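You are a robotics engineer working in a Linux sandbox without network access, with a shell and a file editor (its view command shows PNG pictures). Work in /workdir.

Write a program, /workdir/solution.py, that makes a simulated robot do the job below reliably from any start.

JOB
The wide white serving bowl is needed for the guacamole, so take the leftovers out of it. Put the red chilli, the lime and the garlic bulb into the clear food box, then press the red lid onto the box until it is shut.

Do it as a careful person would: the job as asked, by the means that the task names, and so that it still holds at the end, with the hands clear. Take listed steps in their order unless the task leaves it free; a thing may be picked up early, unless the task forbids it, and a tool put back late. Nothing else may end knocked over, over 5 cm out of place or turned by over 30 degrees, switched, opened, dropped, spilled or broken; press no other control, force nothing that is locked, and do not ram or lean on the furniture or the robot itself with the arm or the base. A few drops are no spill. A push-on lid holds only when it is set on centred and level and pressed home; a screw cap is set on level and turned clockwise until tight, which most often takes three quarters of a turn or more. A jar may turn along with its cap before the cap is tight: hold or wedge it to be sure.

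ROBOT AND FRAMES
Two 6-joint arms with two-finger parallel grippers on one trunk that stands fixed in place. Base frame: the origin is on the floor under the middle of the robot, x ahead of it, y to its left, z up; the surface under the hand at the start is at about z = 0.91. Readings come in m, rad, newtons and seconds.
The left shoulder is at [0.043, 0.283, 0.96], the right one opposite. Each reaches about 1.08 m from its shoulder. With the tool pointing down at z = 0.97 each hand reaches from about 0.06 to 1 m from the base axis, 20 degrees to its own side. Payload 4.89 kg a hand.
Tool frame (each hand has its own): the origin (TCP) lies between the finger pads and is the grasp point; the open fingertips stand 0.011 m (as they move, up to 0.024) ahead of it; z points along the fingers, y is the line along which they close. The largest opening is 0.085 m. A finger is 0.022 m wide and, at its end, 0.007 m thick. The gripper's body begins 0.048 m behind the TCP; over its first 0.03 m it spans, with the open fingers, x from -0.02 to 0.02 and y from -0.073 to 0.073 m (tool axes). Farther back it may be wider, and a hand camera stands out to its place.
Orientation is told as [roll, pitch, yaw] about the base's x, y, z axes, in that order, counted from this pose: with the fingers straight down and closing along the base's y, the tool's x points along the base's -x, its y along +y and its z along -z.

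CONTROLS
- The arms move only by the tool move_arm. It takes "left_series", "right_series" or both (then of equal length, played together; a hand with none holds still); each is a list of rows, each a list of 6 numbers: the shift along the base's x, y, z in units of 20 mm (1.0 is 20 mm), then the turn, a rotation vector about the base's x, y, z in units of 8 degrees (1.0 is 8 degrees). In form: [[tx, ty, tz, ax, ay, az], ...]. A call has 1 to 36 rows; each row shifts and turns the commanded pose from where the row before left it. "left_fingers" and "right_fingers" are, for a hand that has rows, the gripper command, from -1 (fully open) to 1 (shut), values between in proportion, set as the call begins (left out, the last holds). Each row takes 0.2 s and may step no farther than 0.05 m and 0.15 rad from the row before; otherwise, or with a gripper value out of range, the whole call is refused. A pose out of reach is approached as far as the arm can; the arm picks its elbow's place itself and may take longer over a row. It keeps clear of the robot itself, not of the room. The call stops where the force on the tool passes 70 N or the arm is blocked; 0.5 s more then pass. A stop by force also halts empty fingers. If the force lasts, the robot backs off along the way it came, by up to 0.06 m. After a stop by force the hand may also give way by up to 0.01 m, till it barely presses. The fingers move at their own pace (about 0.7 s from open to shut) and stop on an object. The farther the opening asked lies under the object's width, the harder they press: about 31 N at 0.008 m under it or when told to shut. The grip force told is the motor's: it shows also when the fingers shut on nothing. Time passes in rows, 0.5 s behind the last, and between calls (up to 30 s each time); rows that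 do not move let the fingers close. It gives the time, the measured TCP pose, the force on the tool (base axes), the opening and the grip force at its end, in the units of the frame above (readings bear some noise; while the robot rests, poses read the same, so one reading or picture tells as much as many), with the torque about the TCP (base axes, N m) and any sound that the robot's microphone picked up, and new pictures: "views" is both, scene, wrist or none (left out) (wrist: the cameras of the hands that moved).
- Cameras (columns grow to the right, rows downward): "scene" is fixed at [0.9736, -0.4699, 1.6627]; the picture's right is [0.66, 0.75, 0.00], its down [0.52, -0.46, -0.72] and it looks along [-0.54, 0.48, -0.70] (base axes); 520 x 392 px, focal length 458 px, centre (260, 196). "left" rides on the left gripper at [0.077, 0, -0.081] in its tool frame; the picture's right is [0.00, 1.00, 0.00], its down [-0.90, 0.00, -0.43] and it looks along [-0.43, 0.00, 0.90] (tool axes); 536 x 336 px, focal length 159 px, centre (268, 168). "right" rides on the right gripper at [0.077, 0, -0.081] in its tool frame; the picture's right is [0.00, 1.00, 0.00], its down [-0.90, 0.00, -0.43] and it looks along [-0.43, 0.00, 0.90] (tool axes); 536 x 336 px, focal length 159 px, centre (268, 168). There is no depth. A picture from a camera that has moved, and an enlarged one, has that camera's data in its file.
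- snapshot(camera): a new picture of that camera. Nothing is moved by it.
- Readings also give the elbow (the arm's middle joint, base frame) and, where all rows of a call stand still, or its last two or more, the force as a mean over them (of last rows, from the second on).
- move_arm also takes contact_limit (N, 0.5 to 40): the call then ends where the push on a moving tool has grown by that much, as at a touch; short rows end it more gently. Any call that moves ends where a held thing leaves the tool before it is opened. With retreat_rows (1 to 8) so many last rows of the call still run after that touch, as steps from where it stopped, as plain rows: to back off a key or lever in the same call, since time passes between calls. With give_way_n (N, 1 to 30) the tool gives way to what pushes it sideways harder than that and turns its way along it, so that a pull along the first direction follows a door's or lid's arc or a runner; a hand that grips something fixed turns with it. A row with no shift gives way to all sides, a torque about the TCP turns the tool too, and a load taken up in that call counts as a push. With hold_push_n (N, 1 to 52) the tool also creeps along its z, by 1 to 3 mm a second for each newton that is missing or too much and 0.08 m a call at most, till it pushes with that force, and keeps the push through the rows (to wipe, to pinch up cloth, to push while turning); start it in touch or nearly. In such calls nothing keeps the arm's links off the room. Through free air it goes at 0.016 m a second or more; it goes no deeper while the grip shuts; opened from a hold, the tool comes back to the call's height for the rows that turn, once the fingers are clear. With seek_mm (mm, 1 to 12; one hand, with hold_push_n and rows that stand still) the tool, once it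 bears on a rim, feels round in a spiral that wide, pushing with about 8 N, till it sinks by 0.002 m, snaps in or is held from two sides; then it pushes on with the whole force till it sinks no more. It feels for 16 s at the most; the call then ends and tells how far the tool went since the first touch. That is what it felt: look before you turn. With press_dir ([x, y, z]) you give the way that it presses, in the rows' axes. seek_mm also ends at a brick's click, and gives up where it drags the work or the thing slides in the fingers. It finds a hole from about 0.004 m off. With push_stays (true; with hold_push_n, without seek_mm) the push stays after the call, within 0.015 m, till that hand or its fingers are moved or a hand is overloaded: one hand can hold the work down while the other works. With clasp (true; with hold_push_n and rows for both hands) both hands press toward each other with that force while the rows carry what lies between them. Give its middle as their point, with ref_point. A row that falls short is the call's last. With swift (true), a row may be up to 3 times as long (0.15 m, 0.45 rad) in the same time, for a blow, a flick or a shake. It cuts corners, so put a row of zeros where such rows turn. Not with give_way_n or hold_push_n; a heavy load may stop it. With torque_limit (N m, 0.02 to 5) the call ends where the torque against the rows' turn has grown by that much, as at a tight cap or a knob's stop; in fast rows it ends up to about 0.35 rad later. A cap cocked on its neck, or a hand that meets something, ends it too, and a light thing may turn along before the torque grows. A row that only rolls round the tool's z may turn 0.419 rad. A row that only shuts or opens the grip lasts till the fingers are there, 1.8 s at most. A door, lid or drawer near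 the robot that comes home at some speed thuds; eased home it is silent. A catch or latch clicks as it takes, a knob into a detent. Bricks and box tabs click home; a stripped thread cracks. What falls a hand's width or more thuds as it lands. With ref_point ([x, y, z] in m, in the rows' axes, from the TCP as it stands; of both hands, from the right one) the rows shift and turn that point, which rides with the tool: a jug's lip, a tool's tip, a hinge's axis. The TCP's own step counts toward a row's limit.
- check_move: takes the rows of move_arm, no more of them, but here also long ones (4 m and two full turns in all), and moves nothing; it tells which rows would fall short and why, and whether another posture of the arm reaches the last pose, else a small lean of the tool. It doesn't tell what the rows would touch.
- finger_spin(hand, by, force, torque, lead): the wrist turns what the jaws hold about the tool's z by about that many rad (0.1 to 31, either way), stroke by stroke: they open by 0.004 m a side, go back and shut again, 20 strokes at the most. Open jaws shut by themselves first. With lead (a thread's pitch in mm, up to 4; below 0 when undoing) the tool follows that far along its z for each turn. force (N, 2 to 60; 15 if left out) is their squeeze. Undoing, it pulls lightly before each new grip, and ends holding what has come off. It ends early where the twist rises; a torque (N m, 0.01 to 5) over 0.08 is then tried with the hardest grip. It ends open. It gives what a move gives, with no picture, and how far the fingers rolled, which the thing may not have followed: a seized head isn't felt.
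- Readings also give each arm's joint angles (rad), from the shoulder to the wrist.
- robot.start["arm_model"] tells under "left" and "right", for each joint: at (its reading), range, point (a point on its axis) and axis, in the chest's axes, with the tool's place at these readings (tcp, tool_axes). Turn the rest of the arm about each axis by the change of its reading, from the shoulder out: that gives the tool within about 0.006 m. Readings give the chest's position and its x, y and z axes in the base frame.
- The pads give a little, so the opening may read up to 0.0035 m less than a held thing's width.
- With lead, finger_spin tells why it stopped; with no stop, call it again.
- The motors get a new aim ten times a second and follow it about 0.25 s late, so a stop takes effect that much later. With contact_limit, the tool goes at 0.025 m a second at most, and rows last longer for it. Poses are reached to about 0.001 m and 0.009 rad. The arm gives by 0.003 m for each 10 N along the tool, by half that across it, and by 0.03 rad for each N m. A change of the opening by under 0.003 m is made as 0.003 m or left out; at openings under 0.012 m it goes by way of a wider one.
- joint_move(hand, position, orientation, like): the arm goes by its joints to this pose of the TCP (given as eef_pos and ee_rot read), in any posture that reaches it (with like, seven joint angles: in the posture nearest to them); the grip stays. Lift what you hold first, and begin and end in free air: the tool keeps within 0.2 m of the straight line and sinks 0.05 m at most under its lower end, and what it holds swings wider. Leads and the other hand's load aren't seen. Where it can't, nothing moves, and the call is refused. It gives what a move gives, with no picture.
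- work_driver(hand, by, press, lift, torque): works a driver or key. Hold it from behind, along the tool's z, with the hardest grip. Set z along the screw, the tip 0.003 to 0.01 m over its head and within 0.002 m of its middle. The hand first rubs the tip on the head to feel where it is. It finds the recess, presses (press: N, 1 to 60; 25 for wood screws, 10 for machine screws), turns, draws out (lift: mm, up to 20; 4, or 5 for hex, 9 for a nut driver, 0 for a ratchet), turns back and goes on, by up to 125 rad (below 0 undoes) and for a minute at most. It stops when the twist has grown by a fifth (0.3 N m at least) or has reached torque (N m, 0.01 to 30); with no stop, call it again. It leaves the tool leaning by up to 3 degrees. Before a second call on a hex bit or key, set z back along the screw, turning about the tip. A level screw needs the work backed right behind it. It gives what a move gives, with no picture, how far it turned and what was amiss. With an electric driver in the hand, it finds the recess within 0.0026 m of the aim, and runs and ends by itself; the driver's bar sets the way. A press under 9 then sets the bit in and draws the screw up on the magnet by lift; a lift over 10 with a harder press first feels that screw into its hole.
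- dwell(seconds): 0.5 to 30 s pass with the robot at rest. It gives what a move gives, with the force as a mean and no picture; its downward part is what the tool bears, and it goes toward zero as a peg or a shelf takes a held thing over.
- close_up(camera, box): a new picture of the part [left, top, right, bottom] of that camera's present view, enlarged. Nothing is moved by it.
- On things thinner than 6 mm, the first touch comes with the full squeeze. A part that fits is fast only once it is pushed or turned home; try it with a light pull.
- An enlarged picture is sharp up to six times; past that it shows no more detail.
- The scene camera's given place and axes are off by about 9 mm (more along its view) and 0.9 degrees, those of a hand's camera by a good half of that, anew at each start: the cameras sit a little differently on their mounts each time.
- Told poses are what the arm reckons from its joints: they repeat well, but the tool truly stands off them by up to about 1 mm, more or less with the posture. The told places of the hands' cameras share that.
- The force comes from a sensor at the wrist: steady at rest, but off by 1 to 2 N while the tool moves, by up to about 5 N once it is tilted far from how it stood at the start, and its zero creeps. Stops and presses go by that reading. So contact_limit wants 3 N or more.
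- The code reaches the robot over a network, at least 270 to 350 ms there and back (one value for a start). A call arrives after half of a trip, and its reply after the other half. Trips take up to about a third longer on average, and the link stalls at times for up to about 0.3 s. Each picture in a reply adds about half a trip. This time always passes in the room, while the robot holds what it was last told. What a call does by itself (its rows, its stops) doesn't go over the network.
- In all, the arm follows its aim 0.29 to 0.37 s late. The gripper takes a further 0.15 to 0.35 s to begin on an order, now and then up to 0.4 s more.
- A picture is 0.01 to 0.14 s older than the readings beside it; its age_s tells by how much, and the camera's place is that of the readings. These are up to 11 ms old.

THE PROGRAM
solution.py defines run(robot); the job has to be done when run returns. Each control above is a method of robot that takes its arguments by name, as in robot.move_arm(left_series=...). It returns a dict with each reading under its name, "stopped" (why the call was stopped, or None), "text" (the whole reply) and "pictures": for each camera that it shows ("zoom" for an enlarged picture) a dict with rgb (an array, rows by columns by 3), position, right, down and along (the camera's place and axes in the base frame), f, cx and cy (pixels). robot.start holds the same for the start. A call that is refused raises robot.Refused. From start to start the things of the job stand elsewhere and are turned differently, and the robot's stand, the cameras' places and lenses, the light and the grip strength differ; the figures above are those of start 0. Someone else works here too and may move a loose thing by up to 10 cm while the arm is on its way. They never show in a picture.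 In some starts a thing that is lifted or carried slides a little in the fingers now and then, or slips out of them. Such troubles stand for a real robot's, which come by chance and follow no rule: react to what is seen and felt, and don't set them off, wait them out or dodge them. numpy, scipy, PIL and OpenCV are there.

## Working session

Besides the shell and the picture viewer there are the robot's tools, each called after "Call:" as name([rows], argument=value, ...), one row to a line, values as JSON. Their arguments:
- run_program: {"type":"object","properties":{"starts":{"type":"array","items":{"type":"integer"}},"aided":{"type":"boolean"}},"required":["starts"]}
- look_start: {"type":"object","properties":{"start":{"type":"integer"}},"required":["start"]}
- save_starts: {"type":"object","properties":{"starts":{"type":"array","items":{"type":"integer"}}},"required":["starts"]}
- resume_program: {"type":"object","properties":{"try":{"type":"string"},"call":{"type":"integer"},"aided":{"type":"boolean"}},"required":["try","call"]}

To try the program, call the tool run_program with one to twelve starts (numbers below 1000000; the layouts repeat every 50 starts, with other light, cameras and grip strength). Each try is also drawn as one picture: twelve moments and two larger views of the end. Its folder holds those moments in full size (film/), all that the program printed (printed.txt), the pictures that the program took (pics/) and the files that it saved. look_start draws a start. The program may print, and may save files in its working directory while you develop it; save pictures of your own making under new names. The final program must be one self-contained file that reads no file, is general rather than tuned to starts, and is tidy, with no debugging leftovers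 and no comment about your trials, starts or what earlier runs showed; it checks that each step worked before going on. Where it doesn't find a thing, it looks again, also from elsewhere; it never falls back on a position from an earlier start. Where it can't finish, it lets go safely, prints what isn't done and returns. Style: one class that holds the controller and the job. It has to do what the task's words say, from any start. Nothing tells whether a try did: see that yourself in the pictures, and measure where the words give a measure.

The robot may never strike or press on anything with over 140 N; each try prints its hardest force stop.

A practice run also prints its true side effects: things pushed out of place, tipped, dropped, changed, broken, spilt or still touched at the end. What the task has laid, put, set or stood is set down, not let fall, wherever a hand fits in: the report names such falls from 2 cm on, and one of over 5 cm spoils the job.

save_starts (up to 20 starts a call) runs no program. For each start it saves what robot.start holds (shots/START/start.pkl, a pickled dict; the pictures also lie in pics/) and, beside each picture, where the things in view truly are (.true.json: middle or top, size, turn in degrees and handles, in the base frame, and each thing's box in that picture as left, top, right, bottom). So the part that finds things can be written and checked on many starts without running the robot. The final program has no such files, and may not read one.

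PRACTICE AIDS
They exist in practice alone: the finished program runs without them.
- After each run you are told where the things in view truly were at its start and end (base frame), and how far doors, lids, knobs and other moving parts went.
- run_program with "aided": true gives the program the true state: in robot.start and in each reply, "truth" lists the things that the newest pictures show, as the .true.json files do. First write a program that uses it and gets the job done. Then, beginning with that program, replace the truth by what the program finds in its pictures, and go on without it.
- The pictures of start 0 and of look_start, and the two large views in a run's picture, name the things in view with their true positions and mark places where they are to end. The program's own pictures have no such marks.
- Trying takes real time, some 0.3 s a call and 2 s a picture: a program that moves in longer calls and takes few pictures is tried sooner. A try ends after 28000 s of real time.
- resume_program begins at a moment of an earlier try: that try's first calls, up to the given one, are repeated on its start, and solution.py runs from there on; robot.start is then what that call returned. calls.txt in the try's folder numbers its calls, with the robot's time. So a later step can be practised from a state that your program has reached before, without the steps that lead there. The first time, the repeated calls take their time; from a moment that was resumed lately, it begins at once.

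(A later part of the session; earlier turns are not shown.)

```bash
cd /workdir && sed -n 1050,1425p main.py
```

```text
            fall, perch = (level + food_points[:, 2].min() - BOX_FLOOR for level in (heights, resting))
            costs = fall + 2 * np.maximum(fall - 0.012, 0) + 1.5 * perch + 0.008 * norm(tilt) - self.worth(name, food, places - box.position)
            costs += 0.1 * thin * norm(np.cross(food.axis, box.axes[:, 0]))
            costs += 0.0005 * self.yaw_change(held.hand, box.position, axes)
            k = costs.argmin()
            position = np.append(places[k, :2], heights[k]) - axes @ held.pose.centre
            over = position + (BOX_RIM + 0.015 - BOX_FLOOR - fall[k]) * UP
            if costs[k] < best.cost and self.reaches(held.hand, position, axes) and self.reaches(held.hand, over, axes):
                best = Record(cost=costs[k], position=position, over=over, axes=axes, opening=opening, fall=fall[k])
        if not np.isfinite(best.cost):
            raise RuntimeError("the box is out of reach")
        return best

    def check_grip(self):
        """Measures how the held food lies between the fingers."""
        held = self.held
        position, axes = self.pose(held.hand)
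        expected = self.carried(held.pose, position, axes)
        seen = self.spot(held.name, self.close_up(held.hand, expected.centre, HALF_LENGTH[held.name] + 0.02), expected.centre, 0.03, expected)
        if seen is not None:
            held.pose = self.within(seen, position, axes)

    def place(self):
        """Sets the held food down in the box; tells whether it stayed in the hand until then."""
        hand = self.held.hand
        for tries_left in reversed(range(4)):
            release = self.plan_release()
            self.look_down(hand, self.things["box"].position, BOX_RIM + 0.19, self.yaw_of(hand, release.position, release.axes))
            if self.still_holding():
                self.inspect("box", hand)
            if not self.still_holding():
                return False
            self.check_grip()
            release = self.plan_release()
            self.travel(hand, release.over, release.axes)
            if not self.still_holding():
                return False
            if not self.is_in_place("box", hand, 0.004):
                continue
            self.move(hand, (release.position, release.axes), step=0.004, touch=3)
            held_on = self.still_holding()
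            fall = release.fall + self.pose(hand)[0][2] - release.position[2]
            if held_on and fall < (np.clip(release.fall + 0.004, 0.022, 0.03) if tries_left else 0.04):
                self.release()
            self.move(hand, (release.over, release.axes), step=0.01)
            if self.held is None:
                return held_on
        raise RuntimeError(f"there was no way to set the {self.held.name} down in the box")

    def plan_tuck(self, name, hand, way, opening):
        """The push that brings a food against the box's wall in this direction, with the fingertips as low as there is room for."""
        food, box, thin = self.foods[name], self.things["box"], name == "chilli"
        slack, narrow = TUCKED[name] - way @ (food.centre - box.position), thin and opening == 0
        lead = self.extent(name, food, way) + (FINGER_HALF_WIDTH if thin else 0.013)
        aim, gaps = food.centre - 0.008 * narrow * food.axis, np.arange(0.002 - 0.008 * thin, 0.022, 0.001)
        starts = aim - (lead + gaps)[:, None] * way
        ends = aim + (np.linspace(-gaps[0], slack, 6) - lead)[:, None] * way
        lowest, rest = self.relief(None, 0.002), self.relief(name, 0.002)
        best = Record(cost=np.inf)
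        for flip, tilt in product((-np.pi / 2, np.pi / 2), self.tilts(6, 12, 24)):
            axes = self.attitude(self.heading(box.axes[:, 0]) + flip, box.axes @ tilt)
            tip = self.tip_ahead(opening) * axes[:, 2]
            points = self.hand_points(opening) @ axes.T - tip
            heights = np.maximum(lowest(points, starts), rest(points, ends).max()) + 0.002
            heights = np.maximum(heights, BOX_FLOOR + RADIUS[name] - 0.009)
            k = (heights - 0.2 * np.minimum(gaps, 0.007)).argmin()
            start, end = (np.append(place[:2], heights[k]) - tip for place in (starts[k], ends[-1]))
            over, above = start + (BOX_RIM + 0.02 - heights[k]) * UP, heights[k] - food.centre[2]
            cost = heights[k] + 3 * max(0, above) + 0.01 * norm(tilt) + 0.2 * slack - 0.012 * food.bow @ way + 0.008 * narrow
            cost += 0.0003 * self.yaw_change(hand, start, axes)
            if cost < best.cost and above < 0.6 * RADIUS[name] and all(self.reaches(hand, place, axes) for place in (over, start, end)):
                best = Record(cost=cost, way=way, over=over, start=start, end=end, axes=axes, opening=opening)
        return best

    def tuck(self, name, tolerance):
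        """Pushes the chilli to a side of the box, its back to the wall if it can, or the lime to an end; tells whether it pushed."""
        food, box, thin = self.foods[name], self.things["box"], name == "chilli"
        across, offset = box.axes[:, int(thin)], food.centre - box.position
        if TUCKED[name] - abs(across @ offset) + 0.03 * thin * abs(across @ food.axis) < tolerance:
            return False
        hand = self.handiest(food.centre + 0.07 * UP, "left")
        ways = [way for way in (across, -across) if way @ offset >= -0.012 * thin]
        pushes = [self.plan_tuck(name, hand, way, opening) for way in ways for opening in ((0.03, 0) if thin else (0,))]
        push = min(pushes, key=lambda push: push.cost)
        if not np.isfinite(push.cost):
            return False
        self.travel(hand, push.over, push.axes, opening=push.opening)
        self.move(hand, (push.start, push.axes), step=0.004, touch=3)
        if self.pose(hand)[0][2] < push.start[2] + 0.004:
            self.move(hand, (np.append(push.end[:2], self.aim[hand][0][2]), push.axes), step=0.002, touch=4)
            self.shift(hand, -0.003 * push.way)
        self.shift(hand, (push.over[2] - self.aim[hand][0][2]) * UP, step=0.015)
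        return True

    def carrier(self, name):
        """The left hand, unless the right one is much nearer to the farther of the food and the box."""
        far = {hand: max(norm((point - self.base[hand])[:2]) for point in (self.foods[name].centre, self.things["box"].position)) for hand in SIDE}
        return "right" if far["left"] > max(0.9, far["right"] + 0.03) else "left"

    def pack(self, name):
        """Brings one food into the box and moves it aside there if others are to follow."""
        self.find_food(name, "bowl")
        room_needed = -0.002
        for _ in range(10):
            if self.vessel_at(self.foods[name].centre) == "box":
                break
            hand, picked = self.carrier(name), False
            grasp = self.plan_grasp(name, hand)
            crowded = sum(self.vessel_at(self.foods[other].centre) == "bowl" for other in self.foods) > 1 and self.vessel_at(grasp.position) == "bowl"
            if crowded and grasp.room < room_needed:
                self.set_aside(name, hand)
                room_needed = min(room_needed, -0.001) - 0.001
            else:
                picked = self.pick(name, hand, grasp)
                room_needed = 0.001
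            self.find_food(name, "box" if picked else "bowl", picked and self.place())
        if self.vessel_at(self.foods[name].centre) != "box":
            raise RuntimeError(f"the {name} could not be moved")
        self.undone.remove(name)
        for tolerance in (0.004, 0.011, 0.011) if name in TUCKED else ():
            box, centre = self.things["box"], self.foods[name].centre
            if not self.tuck(name, tolerance):
                break
            self.find_food(name, "box", True)
            if norm(self.things["box"].position - box.position) > 0.004 or norm(self.foods[name].centre - centre) < 0.003:
                break

    # ------------------------------------------------------------------ handling the lid

    @staticmethod
    def tool_for(grip, lid):
        """The tool's pose when it has a grip, given in the lid's frame, on the lid in this pose."""
        return lid.position + lid.axes @ grip.position, lid.axes @ grip.axes

    def seat(self, end):
        """The pose of the lid on the box's rim, turned by `end` against the box."""
        box = self.things["box"]
        return Record(position=np.append(box.position[:2], BOX_RIM), axes=box.axes @ self.turn(end * UP))

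    def off_seat(self):
        """How far the lid's corners lie from their places on the box, sideways and in height.

        A lid that is down over the rim all round shows where the box under it stands.
        """
        lid, corners = self.things["lid"], np.array([*product((-0.07, 0.07), (-0.035, 0.035), (0,))])
        if abs(lid.position[2] + corners @ lid.axes[2] - LID_SHUT).max() < 0.005 and self.vessel_at(lid.position) != "bowl":
            self.update("box", self.laid_flat("box", lid))
        seat = self.seat(np.pi * (lid.axes[:, 0] @ self.things["box"].axes[:, 0] < 0))
        gaps = lid.position - seat.position + corners @ (lid.axes - seat.axes).T
        return norm(gaps[:, :2], axis=1).max(), gaps[:, 2].max()

    def plan_pinch(self, view, avoid):
        """The hand and the grip on a long side of the lid's rim that let it be taken up and laid on the box most upright."""
        lid, best = self.things["lid"], Record(cost=np.inf)
        beside = self.grid((-0.03, 0.03, 0.06, 0.09), 0.0015, 0) @ lid.axes.T
        for hand, side, flip, lean, end in product(SIDE, (-1, 1), (0, np.pi), np.radians([0, -8, 8, -16, 16, -24, 24]), (0, np.pi)):
            axes = self.attitude(flip, (0, lean, 0))
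            tip = np.array([0, side * LID_GRIP, LID_PANEL + FINGER_HALF_WIDTH * abs(np.sin(lean))])
            grip = Record(position=tip - self.tip_ahead(LID_OPENING) * axes[:, 2], axes=axes)
            poses = [self.tool_for(grip, lid), self.tool_for(grip, self.seat(end))]
            if not all(self.reaches(hand, position + lift * UP, axes) for position, axes in poses for lift in (0, 0.025)):
                continue
            yaws = [self.yaw_of(hand, *pose) for pose in poses]
            cost = 4 * abs(lean) + 0.2 * abs(yaws[1] - yaws[0]) + 0.6 * (side == avoid)
            cost += 0.3 * (1 - self.counter_texture(view, lid.position + side * beside)[1].mean())
            cost += 40 * max(0, 0.006 - self.clearance(self.hand_points(LID_OPENING) @ poses[0][1].T + poses[0][0], None).min())
            for yaw, (position, _) in zip(yaws, poses):
                cost += norm(position - self.base[hand]) + 0.04 * abs(yaw - self.middle_yaw(hand, position))
            if cost < best.cost:
                best = Record(cost=cost, hand=hand, side=side, grip=grip, end=end)
        if not np.isfinite(best.cost):
            raise RuntimeError("no hand reaches both the lid and the box")
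        return best

    def reachable(self, hand, position, axes):
        """The pose itself or, if the arm is too short for it, the same place with the tool leaning."""
        if self.reaches(hand, position, axes):
            return position, axes
        return self.leaning_pose(hand, position, self.yaw_of(hand, position, axes))

    def take_lid(self, pinch):
        """Pinches the lid's rim, with the inner finger on its panel; tells whether the rim is between the fingers."""
        hand, lid = pinch.hand, self.things["lid"]
        position, axes = self.tool_for(pinch.grip, lid)
        self.make_room(hand, self.things["box"].position)
        self.travel(hand, *self.reachable(hand, position + 0.07 * lid.axes[:, 2], axes), opening=LID_OPENING)
        if not self.measure("lid", self.view(hand, self.snapshot(hand))) or norm(self.things["lid"].position - lid.position) > 0.015:
            return False
        lid = self.things["lid"]
        (position, axes), normal = self.tool_for(pinch.grip, lid), lid.axes[:, 2]
        depth = 0.004 if lid.position[2] == COUNTER else 0.002
        self.move(hand, (position + 0.045 * normal, axes))
        if self.move(hand, (position + 0.008 * normal, axes), step=0.005, touch=4):
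            self.move(hand, (position - depth * normal, axes), step=0.0012, touch=3)
            self.set_fingers(hand, 0)
            if abs(self.opening(hand) - LID_RIM_WIDTH) < 0.003:
                self.held = Record(name="lid", hand=hand, grip=pinch.grip, taken_at=self.aim[hand])
                return True
            self.set_fingers(hand, LID_OPENING)
        self.shift(hand, 0.04 * normal, step=0.012)
        return False

    def lid_in_hand(self, position, axes):
        """The pose of the held lid when the tool has this pose."""
        turned = axes @ self.held.grip.axes.T
        return Record(position=position - turned @ self.held.grip.position, axes=turned)

    def room_for_lid(self, lid):
        """The pose on the counter, near this one and with its heading, in which the lid is clear of the box and the bowl."""
        flat = self.laid_flat("lid", lid)
        places = flat.position + self.grid((-0.15, 0.155, -0.15, 0.155), 0.01, 0).reshape(-1, 3)
        rims = places[:, None] + self.outline(*SHAPES["lid"].outline, 0.01)[0] @ flat.axes.T
        gaps = np.minimum(self.outward("box", rims), self.outward("bowl", rims)).min(1)
        costs = norm(places - flat.position, axis=1) + 0.5 * norm(places[:, :2] - (0.6, 0), axis=1)
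        return Record(position=places[(costs + 10 * np.maximum(0.02 - gaps, 0)).argmin()], axes=flat.axes)

    def carry_lid(self, lid):
        """Brings the held lid over a place; it stays low until it has to rise for the box or the bowl."""
        hand, grip = self.held.hand, self.held.grip
        start = self.lid_in_hand(*self.aim[hand])
        yaws = [self.yaw_of(hand, *self.tool_for(grip, pose)) for pose in (start, lid)]
        rim = self.outline(*SHAPES["lid"].outline, 0.01)[0]
        height = COUNTER + 0.025 if start.position[2] < COUNTER + 0.004 else max(start.position[2], BOX_RIM + 0.015)
        goals, last = [], start
        for part in np.linspace(0, 1, 2 + int(max(norm(lid.position - start.position) / 0.025, abs(yaws[1] - yaws[0]) / 0.1))):
            pose = Record(position=start.position + part * (lid.position - start.position),
                          axes=self.turn((min(1, part / 0.7) - 1) * (yaws[1] - yaws[0]) * UP) @ lid.axes)
            box_gap, bowl_gap = (self.outward(name, pose.position + rim @ pose.axes.T).min() for name in ("box", "bowl"))
            needed = BOWL_RIM + 0.015 if bowl_gap < 0.008 else BOX_RIM + 0.015 if box_gap < 0.025 or bowl_gap < 0.06 else 0
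            stations, height = [last, pose] if needed > height or part == 0 else [pose], max(height, needed)
            goals += [self.reachable(hand, *self.tool_for(grip, Record(position=np.append(at.position[:2], height), axes=at.axes))) for at in stations]
            last = pose
        self.move(hand, *goals, step=0.03)

    def check_pinch(self, view):
        """Measures how the lid lies between the fingers; tells whether it is seen there."""
        position, axes = self.pose(self.held.hand)
        found = self.fit_outline("lid", [view], self.lid_in_hand(position, axes), range(6))
        if found.sure:
            self.held.grip = Record(position=(position - found.position) @ found.axes, axes=found.axes.T @ axes)
        return found.sure

    def lay_lid(self, end):
        """Lays the held lid on the box, aligned by a picture that shows both; without one it puts the lid back and seeks the box."""
        held, hand = self.held, self.held.hand
        for spread in (1, 1, 1.7, 1.7):
            box, beside = self.things["box"], self.seat(end)
            position, axes = self.tool_for(held.grip, beside)
            beside.position += spread * (0.45 * (beside.position - position) - 0.018 * axes[:, 0]) * (1, 1, 0)
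            self.carry_lid(beside)
            if not self.still_holding():
                return
            view = self.view(hand, self.snapshot(hand))
            seen = self.measure("box", view) or self.agrees("box", view) or self.measure("box", view, MOVED_AT_MOST)
            aligned = self.check_pinch(view) and seen and norm(self.things["box"].position - box.position) < 0.012
            if aligned:
                break
        if not self.trusts(self.things["box"].position, aligned):
            self.let_go()
            self.locate("box", hand)
            return
        position, axes = self.tool_for(held.grip, self.seat(end))
        over, laid = (np.append(position[:2], self.aim[hand][0][2] - 0.005), axes), (position + 0.001 * UP, axes)
        if self.move(hand, over, laid, step=0.012):
            self.move(hand, laid)
        self.release()
        self.shift(hand, 0.025 * UP, step=0.012)

    def nudge_lid(self, hand):
        """Pushes a lid that hangs askew from its low side, so that its high side drops over the rim too; tells whether it pushed."""
        lid, box = self.things["lid"], self.things["box"]
        slope, offset = lid.axes[:, 2] @ box.axes, (lid.position - box.position) @ box.axes
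        k = 0 if abs(slope[0]) > 0.02 and abs(slope[1]) < 0.1 else 1
        way = -box.axes[:, k] * np.copysign(1, slope[k] if abs(slope[k]) > 0.02 else offset[k])
        half = SHAPES["lid"].outline[k]
        edge = lid.position - half * way + (0.003 - half * abs(slope[k])) * UP
        hand, best = self.handiest(edge - 0.02 * way + 0.06 * UP, hand), Record(cost=np.inf)
        for flip, tilt in product((0, np.pi), self.tilts(8, 16, 26)):
            axes = self.attitude(self.heading(way) + flip, box.axes @ tilt)
            opening = 0.06 if k and abs(axes[2, 1]) < 0.01 else 0.01
            points = self.hand_points(opening) @ axes.T
            tips = points[points[:, 2] < points[:, 2].min() + 0.016]
            touching = edge - np.cross(UP, way) * (tips @ np.cross(UP, way)).mean() - way * (tips @ way).max() - UP * tips[:, 2].min()
            start = touching - 0.006 * way
            cost = 20 * norm(tilt) + self.yaw_change(hand, start, axes)
            clear = np.maximum(self.outward("bowl", start + points), (start + points)[:, 2] - BOWL_RIM).min() > 0.005
            if cost < best.cost and clear and self.reaches(hand, start + 0.04 * UP, axes):
                best = Record(cost=cost, start=start, touching=touching, axes=axes, opening=opening)
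        if not np.isfinite(best.cost):
            return False
        self.travel(hand, best.start + 0.04 * UP, best.axes, opening=best.opening)
        if self.move(hand, (best.start, best.axes), step=0.004, touch=3):
            push = max(0.002, (box.position - lid.position) @ way) + 0.0015
            self.move(hand, (best.touching + push * way, best.axes), step=0.0015, touch=8)
            self.shift(hand, -0.004 * way)
        self.shift(hand, 0.04 * UP, step=0.015)
        return True

    def press_lid(self, hand):
        """Presses on the middle of the lid with shut fingers; tells whether it snapped home and stays there with the hand away."""
        middle = np.append(self.things["lid"].position[:2], LID_SHUT + LID_PANEL)
        yaw = self.yaw_of(hand, *self.aim[hand])
        axes = self.leaning_pose(hand, middle + 0.03 * UP, yaw, self.tip_ahead(0) * UP)[1]
        position = middle - self.tip_ahead(0) * axes[:, 2] + FINGER_HALF_WIDTH * abs(axes[2, 0]) * UP
        self.travel(hand, position + 0.03 * UP, axes, opening=0)
        if not self.is_in_place("lid", hand, 0.012):
            return False
        self.heard = ""
        self.move(hand, (position - 0.025 * UP, axes), step=0.002, touch=LID_FORCE)
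        home = self.pose(hand)[0][2] < position[2] + 0.004 and "snap" in self.heard
        self.move(hand, (position + 0.03 * UP, axes), step=0.008)
        if home:
            self.park(hand)
        return home and "pop" not in self.heard

    def close_box(self):
        """Lays the lid on the box, eases it over the rim and presses it; takes it up again if it slips away or will not snap."""
        hand, avoid, remedies, nudges_left = "right", 0, [], 8
        for _ in range(24):
            if "lid" in self.things:
                hand = self.handiest(self.things["lid"].position + 0.05 * UP, hand)
            view = self.locate("lid", hand)
            sideways, height = self.off_seat()
            if not (sideways < 0.016 and -0.016 < height < 0.014):
                remedies = []
            if not remedies:
                pinch = self.plan_pinch(view, avoid)
                hand, avoid = pinch.hand, pinch.side
                if self.take_lid(pinch):
                    self.lay_lid(pinch.end)
                    avoid, remedies = 0, ["nudge", "nudge", "press", "nudge", "press"]
            elif remedies[0] == "nudge" and height > -0.005 and nudges_left and self.nudge_lid(hand):
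                remedies, nudges_left = remedies[1:], nudges_left - 1
            elif self.press_lid(hand):
                self.undone.remove("lid")
                return
            else:
                remedies = remedies[remedies.index("press") + 1:]
        raise RuntimeError("the lid would not shut")

    # ------------------------------------------------------------------ the job

    def look_around(self):
        """Calibrates the hand cameras on the counter's pattern and gets a first fix on the box, the bowl and the lid."""
        pictures = {hand: [self.robot.start["pictures"][hand]] for hand in SIDE}
        for stations in LOOKOUTS:
            for x, y, height, yaw in stations:
                self.play({hand: self.path(hand, [(np.array([x, side * y, COUNTER + height]), self.attitude(side * yaw))], 0.045) for hand, side in SIDE.items()})
                for hand in SIDE:
                    pictures[hand].append(self.snapshot(hand))
            if all([self.calibrate(hand, pictures[hand]) for hand in SIDE]):
                break
        views = [self.view(hand, picture) for hand in SIDE for picture in pictures[hand]]
        for name in SHAPES:
            found = self.search(name, views, WORK_AREA)
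            if found.score > 0.55:
                self.things[name] = self.fit_outline(name, views, found)
        for name in INSIDES:
            if name not in self.things:
                self.locate(name, "left")

    def run(self):
        try:
            self.look_around()
            for name in FOODS:
                self.pack(name)
            self.close_box()
        except (RuntimeError, self.robot.Refused) as trouble:
            print(f"Stopped, because {trouble}. Not done: {', '.join(self.undone)}.")
            self.let_go()
        for hand in SIDE:
            self.park(hand)


def run(robot):
    LeftoverPacker(robot).run()
```

```bash
cd /workdir && cp main.py main_pre_wrap.py && cat ed.py && awk 'length($0)>120 {print NR": "$0}' main.py
```

```text
class Ed:
    def __init__(e,f='/workdir/main.py'): e.f=f; e.s=open(f).read()
    def rep(e,a,b,n=1):
        assert e.s.count(a)>=1,a
        assert n==0 or e.s.count(a)==n,(a,e.s.count(a))
        e.s=e.s.replace(a,b)
    def between(e,a,b,new):
        i=e.s.index(a); j=e.s.index(b,i); e.s=e.s[:i]+new+e.s[j:]
    def save(e): open(e.f,'w').write(e.s)
37:     "lid": Record(outline=(0.0848, 0.0488, 0.030), z=COUNTER, levels=[(0, 0), (0, 0.013), (0.001, 0.0155), (0.003, 0.017)]),
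51:                    (0.014, 0.0043, 0.0081), (0.028, 0.0015, 0.0078), (0.036, -0.0015, 0.0085), (0.048, -0.001, 0.002), (0.06, -0.001, 0.0015)])
68: SQUEEZES = {"chilli": ((0.003, -0.0065, -0.0095), 5), "lime": ((0.002, -0.007, -0.011), 7), "garlic bulb": ((0.006, -0.002, -0.006, -0.01), 10)}
72: # Poses (x, y to the hand's own side, height over the counter, yaw) from which the cameras are calibrated, and spare ones.
88:         self.camera_axes = {hand: self.pose(hand)[1].T @ self.view(hand, robot.start["pictures"][hand]).axes for hand in SIDE}
184:         return Record(position=np.append(pose.position[:2], SHAPES[name].z), axes=self.turn(self.heading(pose.axes[:, 0]) * UP))
195:         return (np.interp(self.outward("bowl", point) + across, *INSIDES["bowl"].T) + np.sqrt(np.maximum(radius ** 2 - across ** 2, 0))).max()
236:                 free = ((height[..., None] - profile[:-1, 1]) * along[:, 0] - (outward[..., None] - profile[:-1, 0]) * along[:, 1]).min(-1)
276:                 poses.append((start + part * (position - start), self.attitude(yaw0 + part * (yaw1 - yaw0), tilt0 + part * (tilt1 - tilt0))))
285:             series = {hand + "_series": [[*((b[0] - a[0]) / ROW_SHIFT).tolist(), *(self.turn_between(a[1], b[1]) / ROW_TURN).tolist()]
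295:         """Keeps the commanded pose from drifting off the measured one; tells whether the hand came to the path's end."""
302:         """Moves through the goals; with `touch` it ends at a contact of that force. It goes on if a load has only shifted."""
329:                 goals.append((raised, turned) if upright else self.leaning_pose(hand, raised, self.yaw_of(hand, place, turned)))
339:             self.move(hand, self.leaning_pose(hand, raised, self.yaw_of(hand, position, axes)), self.parking(hand), step=0.045)
360:         return Record(camera=camera, rgb=picture["rgb"], f=picture["f"], centre=np.array([picture["cx"], picture["cy"]]),
400:         camera = Record(origin=position + axes @ CAMERA_ON_TOOL, axes=axes @ self.camera_axes[hand], f=whole["f"], centre=size / 2)
415:         yaws = [np.clip(now, middle - 2.3, middle + 2.3) if yaw is None else yaw, *(middle + np.linspace(-2.3, 2.3, 11))]
455:         red, yellow, bright = self.colours(np.vstack([self.sample(view.rgb, self.project(view, grid)) for view in views]), 1.5)
457:         self.tone[hand] = Record(red=np.median(red[beige]), yellow=np.median(yellow[beige]), bright=np.median(bright[beige]))
463:                 points = grid[0, 0] + np.pad(self.match_patches(textures[a], textures[b], reach) * spacing, ((0, 0), (0, 0), (0, 1)))
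468:                 gaps = [self.on_plane(seen[a], at_a, COUNTER) - self.on_plane(seen[b], at_b, COUNTER) for a, at_a, b, at_b in links]
484:             image, usable = (rgb[..., 1] - rgb[..., 0]) / (rgb.sum(-1) + 15) * 0.8, rgb.max(-1) > 0.3 * np.exp(tone.bright)
495:         grid = self.grid(np.array(area) + half * spacing * np.array([-1, 1, -1, 1]), spacing, height + shape.levels[-1][1] / 2)
508:             np.add.at(kernel, tuple(np.round((points @ axes.T)[:, :2].T / spacing).astype(int) + half), (normals @ axes.T)[:, :2] / len(points))
542:         return Record(view=view, model=model[found], pixels=(pixels + offset[:, None] * normal)[found], normal=normal[found],
557:             gaps = [((edge.pixels - self.project(edge.view, edge.model @ axes.T + position)) * edge.normal).sum(-1) * edge.scale for edge in edges]
564:         facing = np.vstack([edge.facing for edge in edges])[abs(result.fun[:-len(free)]) < (0.002 if name == "bowl" else 0.001), :2]
575:         hiding = cv2.dilate(((bright < tone.bright - 1.5) & (mask == 0)).astype(np.uint8), self.disc(9), borderType=cv2.BORDER_CONSTANT, borderValue=1)
576:         for contour in sorted(cv2.findContours(mask, cv2.RETR_EXTERNAL, cv2.CHAIN_APPROX_NONE)[0], key=cv2.contourArea)[-1:]:
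585:                 return Record(position=values[:3], axes=self.turn(values[5] * UP) @ self.turn(np.append(values[3:5], 0)))
590:                 return self.outward("lid", view.origin + rays * (((lid.position - view.origin) @ normal + 0.009) / (rays @ normal))[:, None], lid)
593:                 result = least_squares(misfit, [*flat.mean(0), *tilt, yaw], loss="soft_l1", f_scale=0.002, x_scale=[0.01] * 3 + [0.2] * 3, max_nfev=40)
630:         """Whether the edges in a view lie where the thing is believed to be, even if they are too few to measure it by."""
633:         return found.share > 0.7 and found.count > 40 and self.apart((found.position, found.axes), (known.position, known.axes)) < 0.004
636:         """Judges a last look at a place. What is missed there twice, and found there in between, is only hard to see."""
655:                     self.foods[key] = self.carried(self.within(food, old.position, old.axes), found.position, found.axes)
660:         places = [(0.55, 0.0), (0.55, 0.27), (0.55, -0.27), (0.75, 0.2), (0.75, -0.2), (0.42, 0.15), (0.42, -0.15), (0.6, 0.48), (0.6, -0.48)]
689:         aimed = Record(camera=view.camera, origin=view.origin, axes=np.column_stack([right, np.cross(along, right), along]),
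701:         red, yellow, bright = (layer - level for layer, level in zip(self.colours(view.rgb, 1.0), (tone.red, tone.yellow, tone.bright)))
719:         return [contour[:, 0] for contour in contours if 0.0004 < cv2.contourArea(contour) * FOOD_PIXEL ** 2 < 0.0045], hiding
734:             share, total = (cv2.filter2D(image, -1, zone / zone.sum(), borderType=cv2.BORDER_CONSTANT) for image in (usable, layer * usable))
743:             contours = cv2.findContours(cv2.morphologyEx(mask.astype(np.uint8), cv2.MORPH_OPEN, self.disc(25)), cv2.RETR_EXTERNAL, cv2.CHAIN_APPROX_NONE)[0]
757:             return Record(centre=values[:3], axis=self.unit(start.axis + values[3] * side + values[4] * UP), bow=start.bow + values[5] * side)
771:                 prior = [food.centre[2] - self.resting_height(name, food.centre), 0.025 * food.axis[2], 1e-4 * values[3]]
777:             return np.append(np.sign(distances) * 0.0015 * np.sqrt(np.log1p((distances / 0.0015) ** 2)), 1.2 * np.array(prior))
779:         food = placed(least_squares(misfit, np.append(start.centre, [0, 0, 0]), x_scale=[0.01, 0.01, 0.01, 0.3, 0.3, 1], max_nfev=40).x)
799:             starts = [Record(centre=flat.mean(0) + 0.008 * way, axis=way, bow=bow * np.cross(UP, way)) for way in (axis, -axis) for bow in bows]
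801:                 found.append(self.fit_food(name, view.origin, self.rays(view, pixels + 0.5), free, start, expected is not None))
814:         seen = {name: self.spot(name, view, middle, 0.085) for name in FOODS if self.held is None or name != self.held.name}
824:         """Looks for a food in the vessels, beginning with `first`, then on the counter, then all over again from other sides.
835:                     self.look_down("left", self.things[vessel].position, BOWL_RIM + 0.13, yaw - np.copysign(turn, yaw - middle))
879:         points = np.vstack([self.hand_points(width), *(self.hand_points(opening) - back * UP for back in (0, 0.012, 0.024))])
902:                 position = self.point_on(name, food, along) + axes @ (aside, 0, GRASP_DEPTH[name] - self.tip_ahead(width))
903:                 score, opening = 0.1 * spare - 0.08 * abs(along - 0.024) - 0.3 * abs(aside) - awkward, min(width + spare, MAX_OPENING)
907:                         best = Record(score=score + min(room, GRASP_ROOM), position=position, axes=axes, opening=opening, width=width, room=room)
913:         """Closes the fingers in steps until they press hard enough; tells whether something of this width is between them."""
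934:                 self.held = Record(name=name, hand=hand, pose=self.within(food, *self.pose(hand)), taken_at=self.aim[hand])
945:         grasps = {name: self.plan_grasp(name, hand) for name, food in self.foods.items() if name != wanted and self.vessel_at(food.centre) == "bowl"}
946:         name = max(grasps, key=lambda name: min(grasps[name].room, GRASP_ROOM) - 0.25 * (norm(self.foods[name].centre - point) - RADIUS[name]))
952:             room = min(self.room_at(name, position, spin @ grasp.axes, grasp.width, grasp.width + RELEASE_GAP), self.food_clearance(place, name) - RADIUS[name])
1000:         """A function that tells how low a rigid set of points can come over places in the box, keeping a margin sideways."""
1003:         heights = np.where(self.outward("bowl", grid) < 0.008, BOWL_RIM, np.interp(self.outward("box", grid) + margin, *INSIDES["box"].T))
1010:             cells = np.round((places[:, None, :2] + points[:, :2] - grid[0, 0, :2]) / 0.001).astype(int).clip(0, min(heights.shape) - 1)
1024:         """How well places in the box suit a food: the chilli belongs with its back to a side, the lime at the chilli's thick end."""
1034:         """Where and how to set the held food down: lowest in the box, flat on its floor, and leaving room for what follows."""
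1040:         local = self.grid((-0.004, 0.005, -0.016, 0.017) if thin else (-0.044, 0.045, -0.012, 0.013), 0.002, 0).reshape(-1, 3)
1051:             costs = fall + 2 * np.maximum(fall - 0.012, 0) + 1.5 * perch + 0.008 * norm(tilt) - self.worth(name, food, places - box.position)
1068:         seen = self.spot(held.name, self.close_up(held.hand, expected.centre, HALF_LENGTH[held.name] + 0.02), expected.centre, 0.03, expected)
1077:             self.look_down(hand, self.things["box"].position, BOX_RIM + 0.19, self.yaw_of(hand, release.position, release.axes))
1100:         """The push that brings a food against the box's wall in this direction, with the fingertips as low as there is room for."""
1118:             cost = heights[k] + 3 * max(0, above) + 0.01 * norm(tilt) + 0.2 * slack - 0.012 * food.bow @ way + 0.008 * narrow
1120:             if cost < best.cost and above < 0.6 * RADIUS[name] and all(self.reaches(hand, place, axes) for place in (over, start, end)):
1125:         """Pushes the chilli to a side of the box, its back to the wall if it can, or the lime to an end; tells whether it pushed."""
1146:         far = {hand: max(norm((point - self.base[hand])[:2]) for point in (self.foods[name].centre, self.things["box"].position)) for hand in SIDE}
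1158:             crowded = sum(self.vessel_at(self.foods[other].centre) == "bowl" for other in self.foods) > 1 and self.vessel_at(grasp.position) == "bowl"
1174:             if norm(self.things["box"].position - box.position) > 0.004 or norm(self.foods[name].centre - centre) < 0.003:
1195:         if abs(lid.position[2] + corners @ lid.axes[2] - LID_SHUT).max() < 0.005 and self.vessel_at(lid.position) != "bowl":
1202:         """The hand and the grip on a long side of the lid's rim that let it be taken up and laid on the box most upright."""
1205:         for hand, side, flip, lean, end in product(SIDE, (-1, 1), (0, np.pi), np.radians([0, -8, 8, -16, 16, -24, 24]), (0, np.pi)):
1210:             if not all(self.reaches(hand, position + lift * UP, axes) for position, axes in poses for lift in (0, 0.025)):
1215:             cost += 40 * max(0, 0.006 - self.clearance(self.hand_points(LID_OPENING) @ poses[0][1].T + poses[0][0], None).min())
1236:         if not self.measure("lid", self.view(hand, self.snapshot(hand))) or norm(self.things["lid"].position - lid.position) > 0.015:
1258:         """The pose on the counter, near this one and with its heading, in which the lid is clear of the box and the bowl."""
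1274:         for part in np.linspace(0, 1, 2 + int(max(norm(lid.position - start.position) / 0.025, abs(yaws[1] - yaws[0]) / 0.1))):
1277:             box_gap, bowl_gap = (self.outward(name, pose.position + rim @ pose.axes.T).min() for name in ("box", "bowl"))
1278:             needed = BOWL_RIM + 0.015 if bowl_gap < 0.008 else BOX_RIM + 0.015 if box_gap < 0.025 or bowl_gap < 0.06 else 0
1280:             goals += [self.reachable(hand, *self.tool_for(grip, Record(position=np.append(at.position[:2], height), axes=at.axes))) for at in stations]
1293:         """Lays the held lid on the box, aligned by a picture that shows both; without one it puts the lid back and seeks the box."""
1319:         """Pushes a lid that hangs askew from its low side, so that its high side drops over the rim too; tells whether it pushed."""
1332:             touching = edge - np.cross(UP, way) * (tips @ np.cross(UP, way)).mean() - way * (tips @ way).max() - UP * tips[:, 2].min()
1349:         """Presses on the middle of the lid with shut fingers; tells whether it snapped home and stays there with the hand away."""
1366:         """Lays the lid on the box, eases it over the rim and presses it; takes it up again if it slips away or will not snap."""
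1393:         """Calibrates the hand cameras on the counter's pattern and gets a first fix on the box, the bowl and the lid."""
1397:                 self.play({hand: self.path(hand, [(np.array([x, side * y, COUNTER + height]), self.attitude(side * yaw))], 0.045) for hand, side in SIDE.items()})
```

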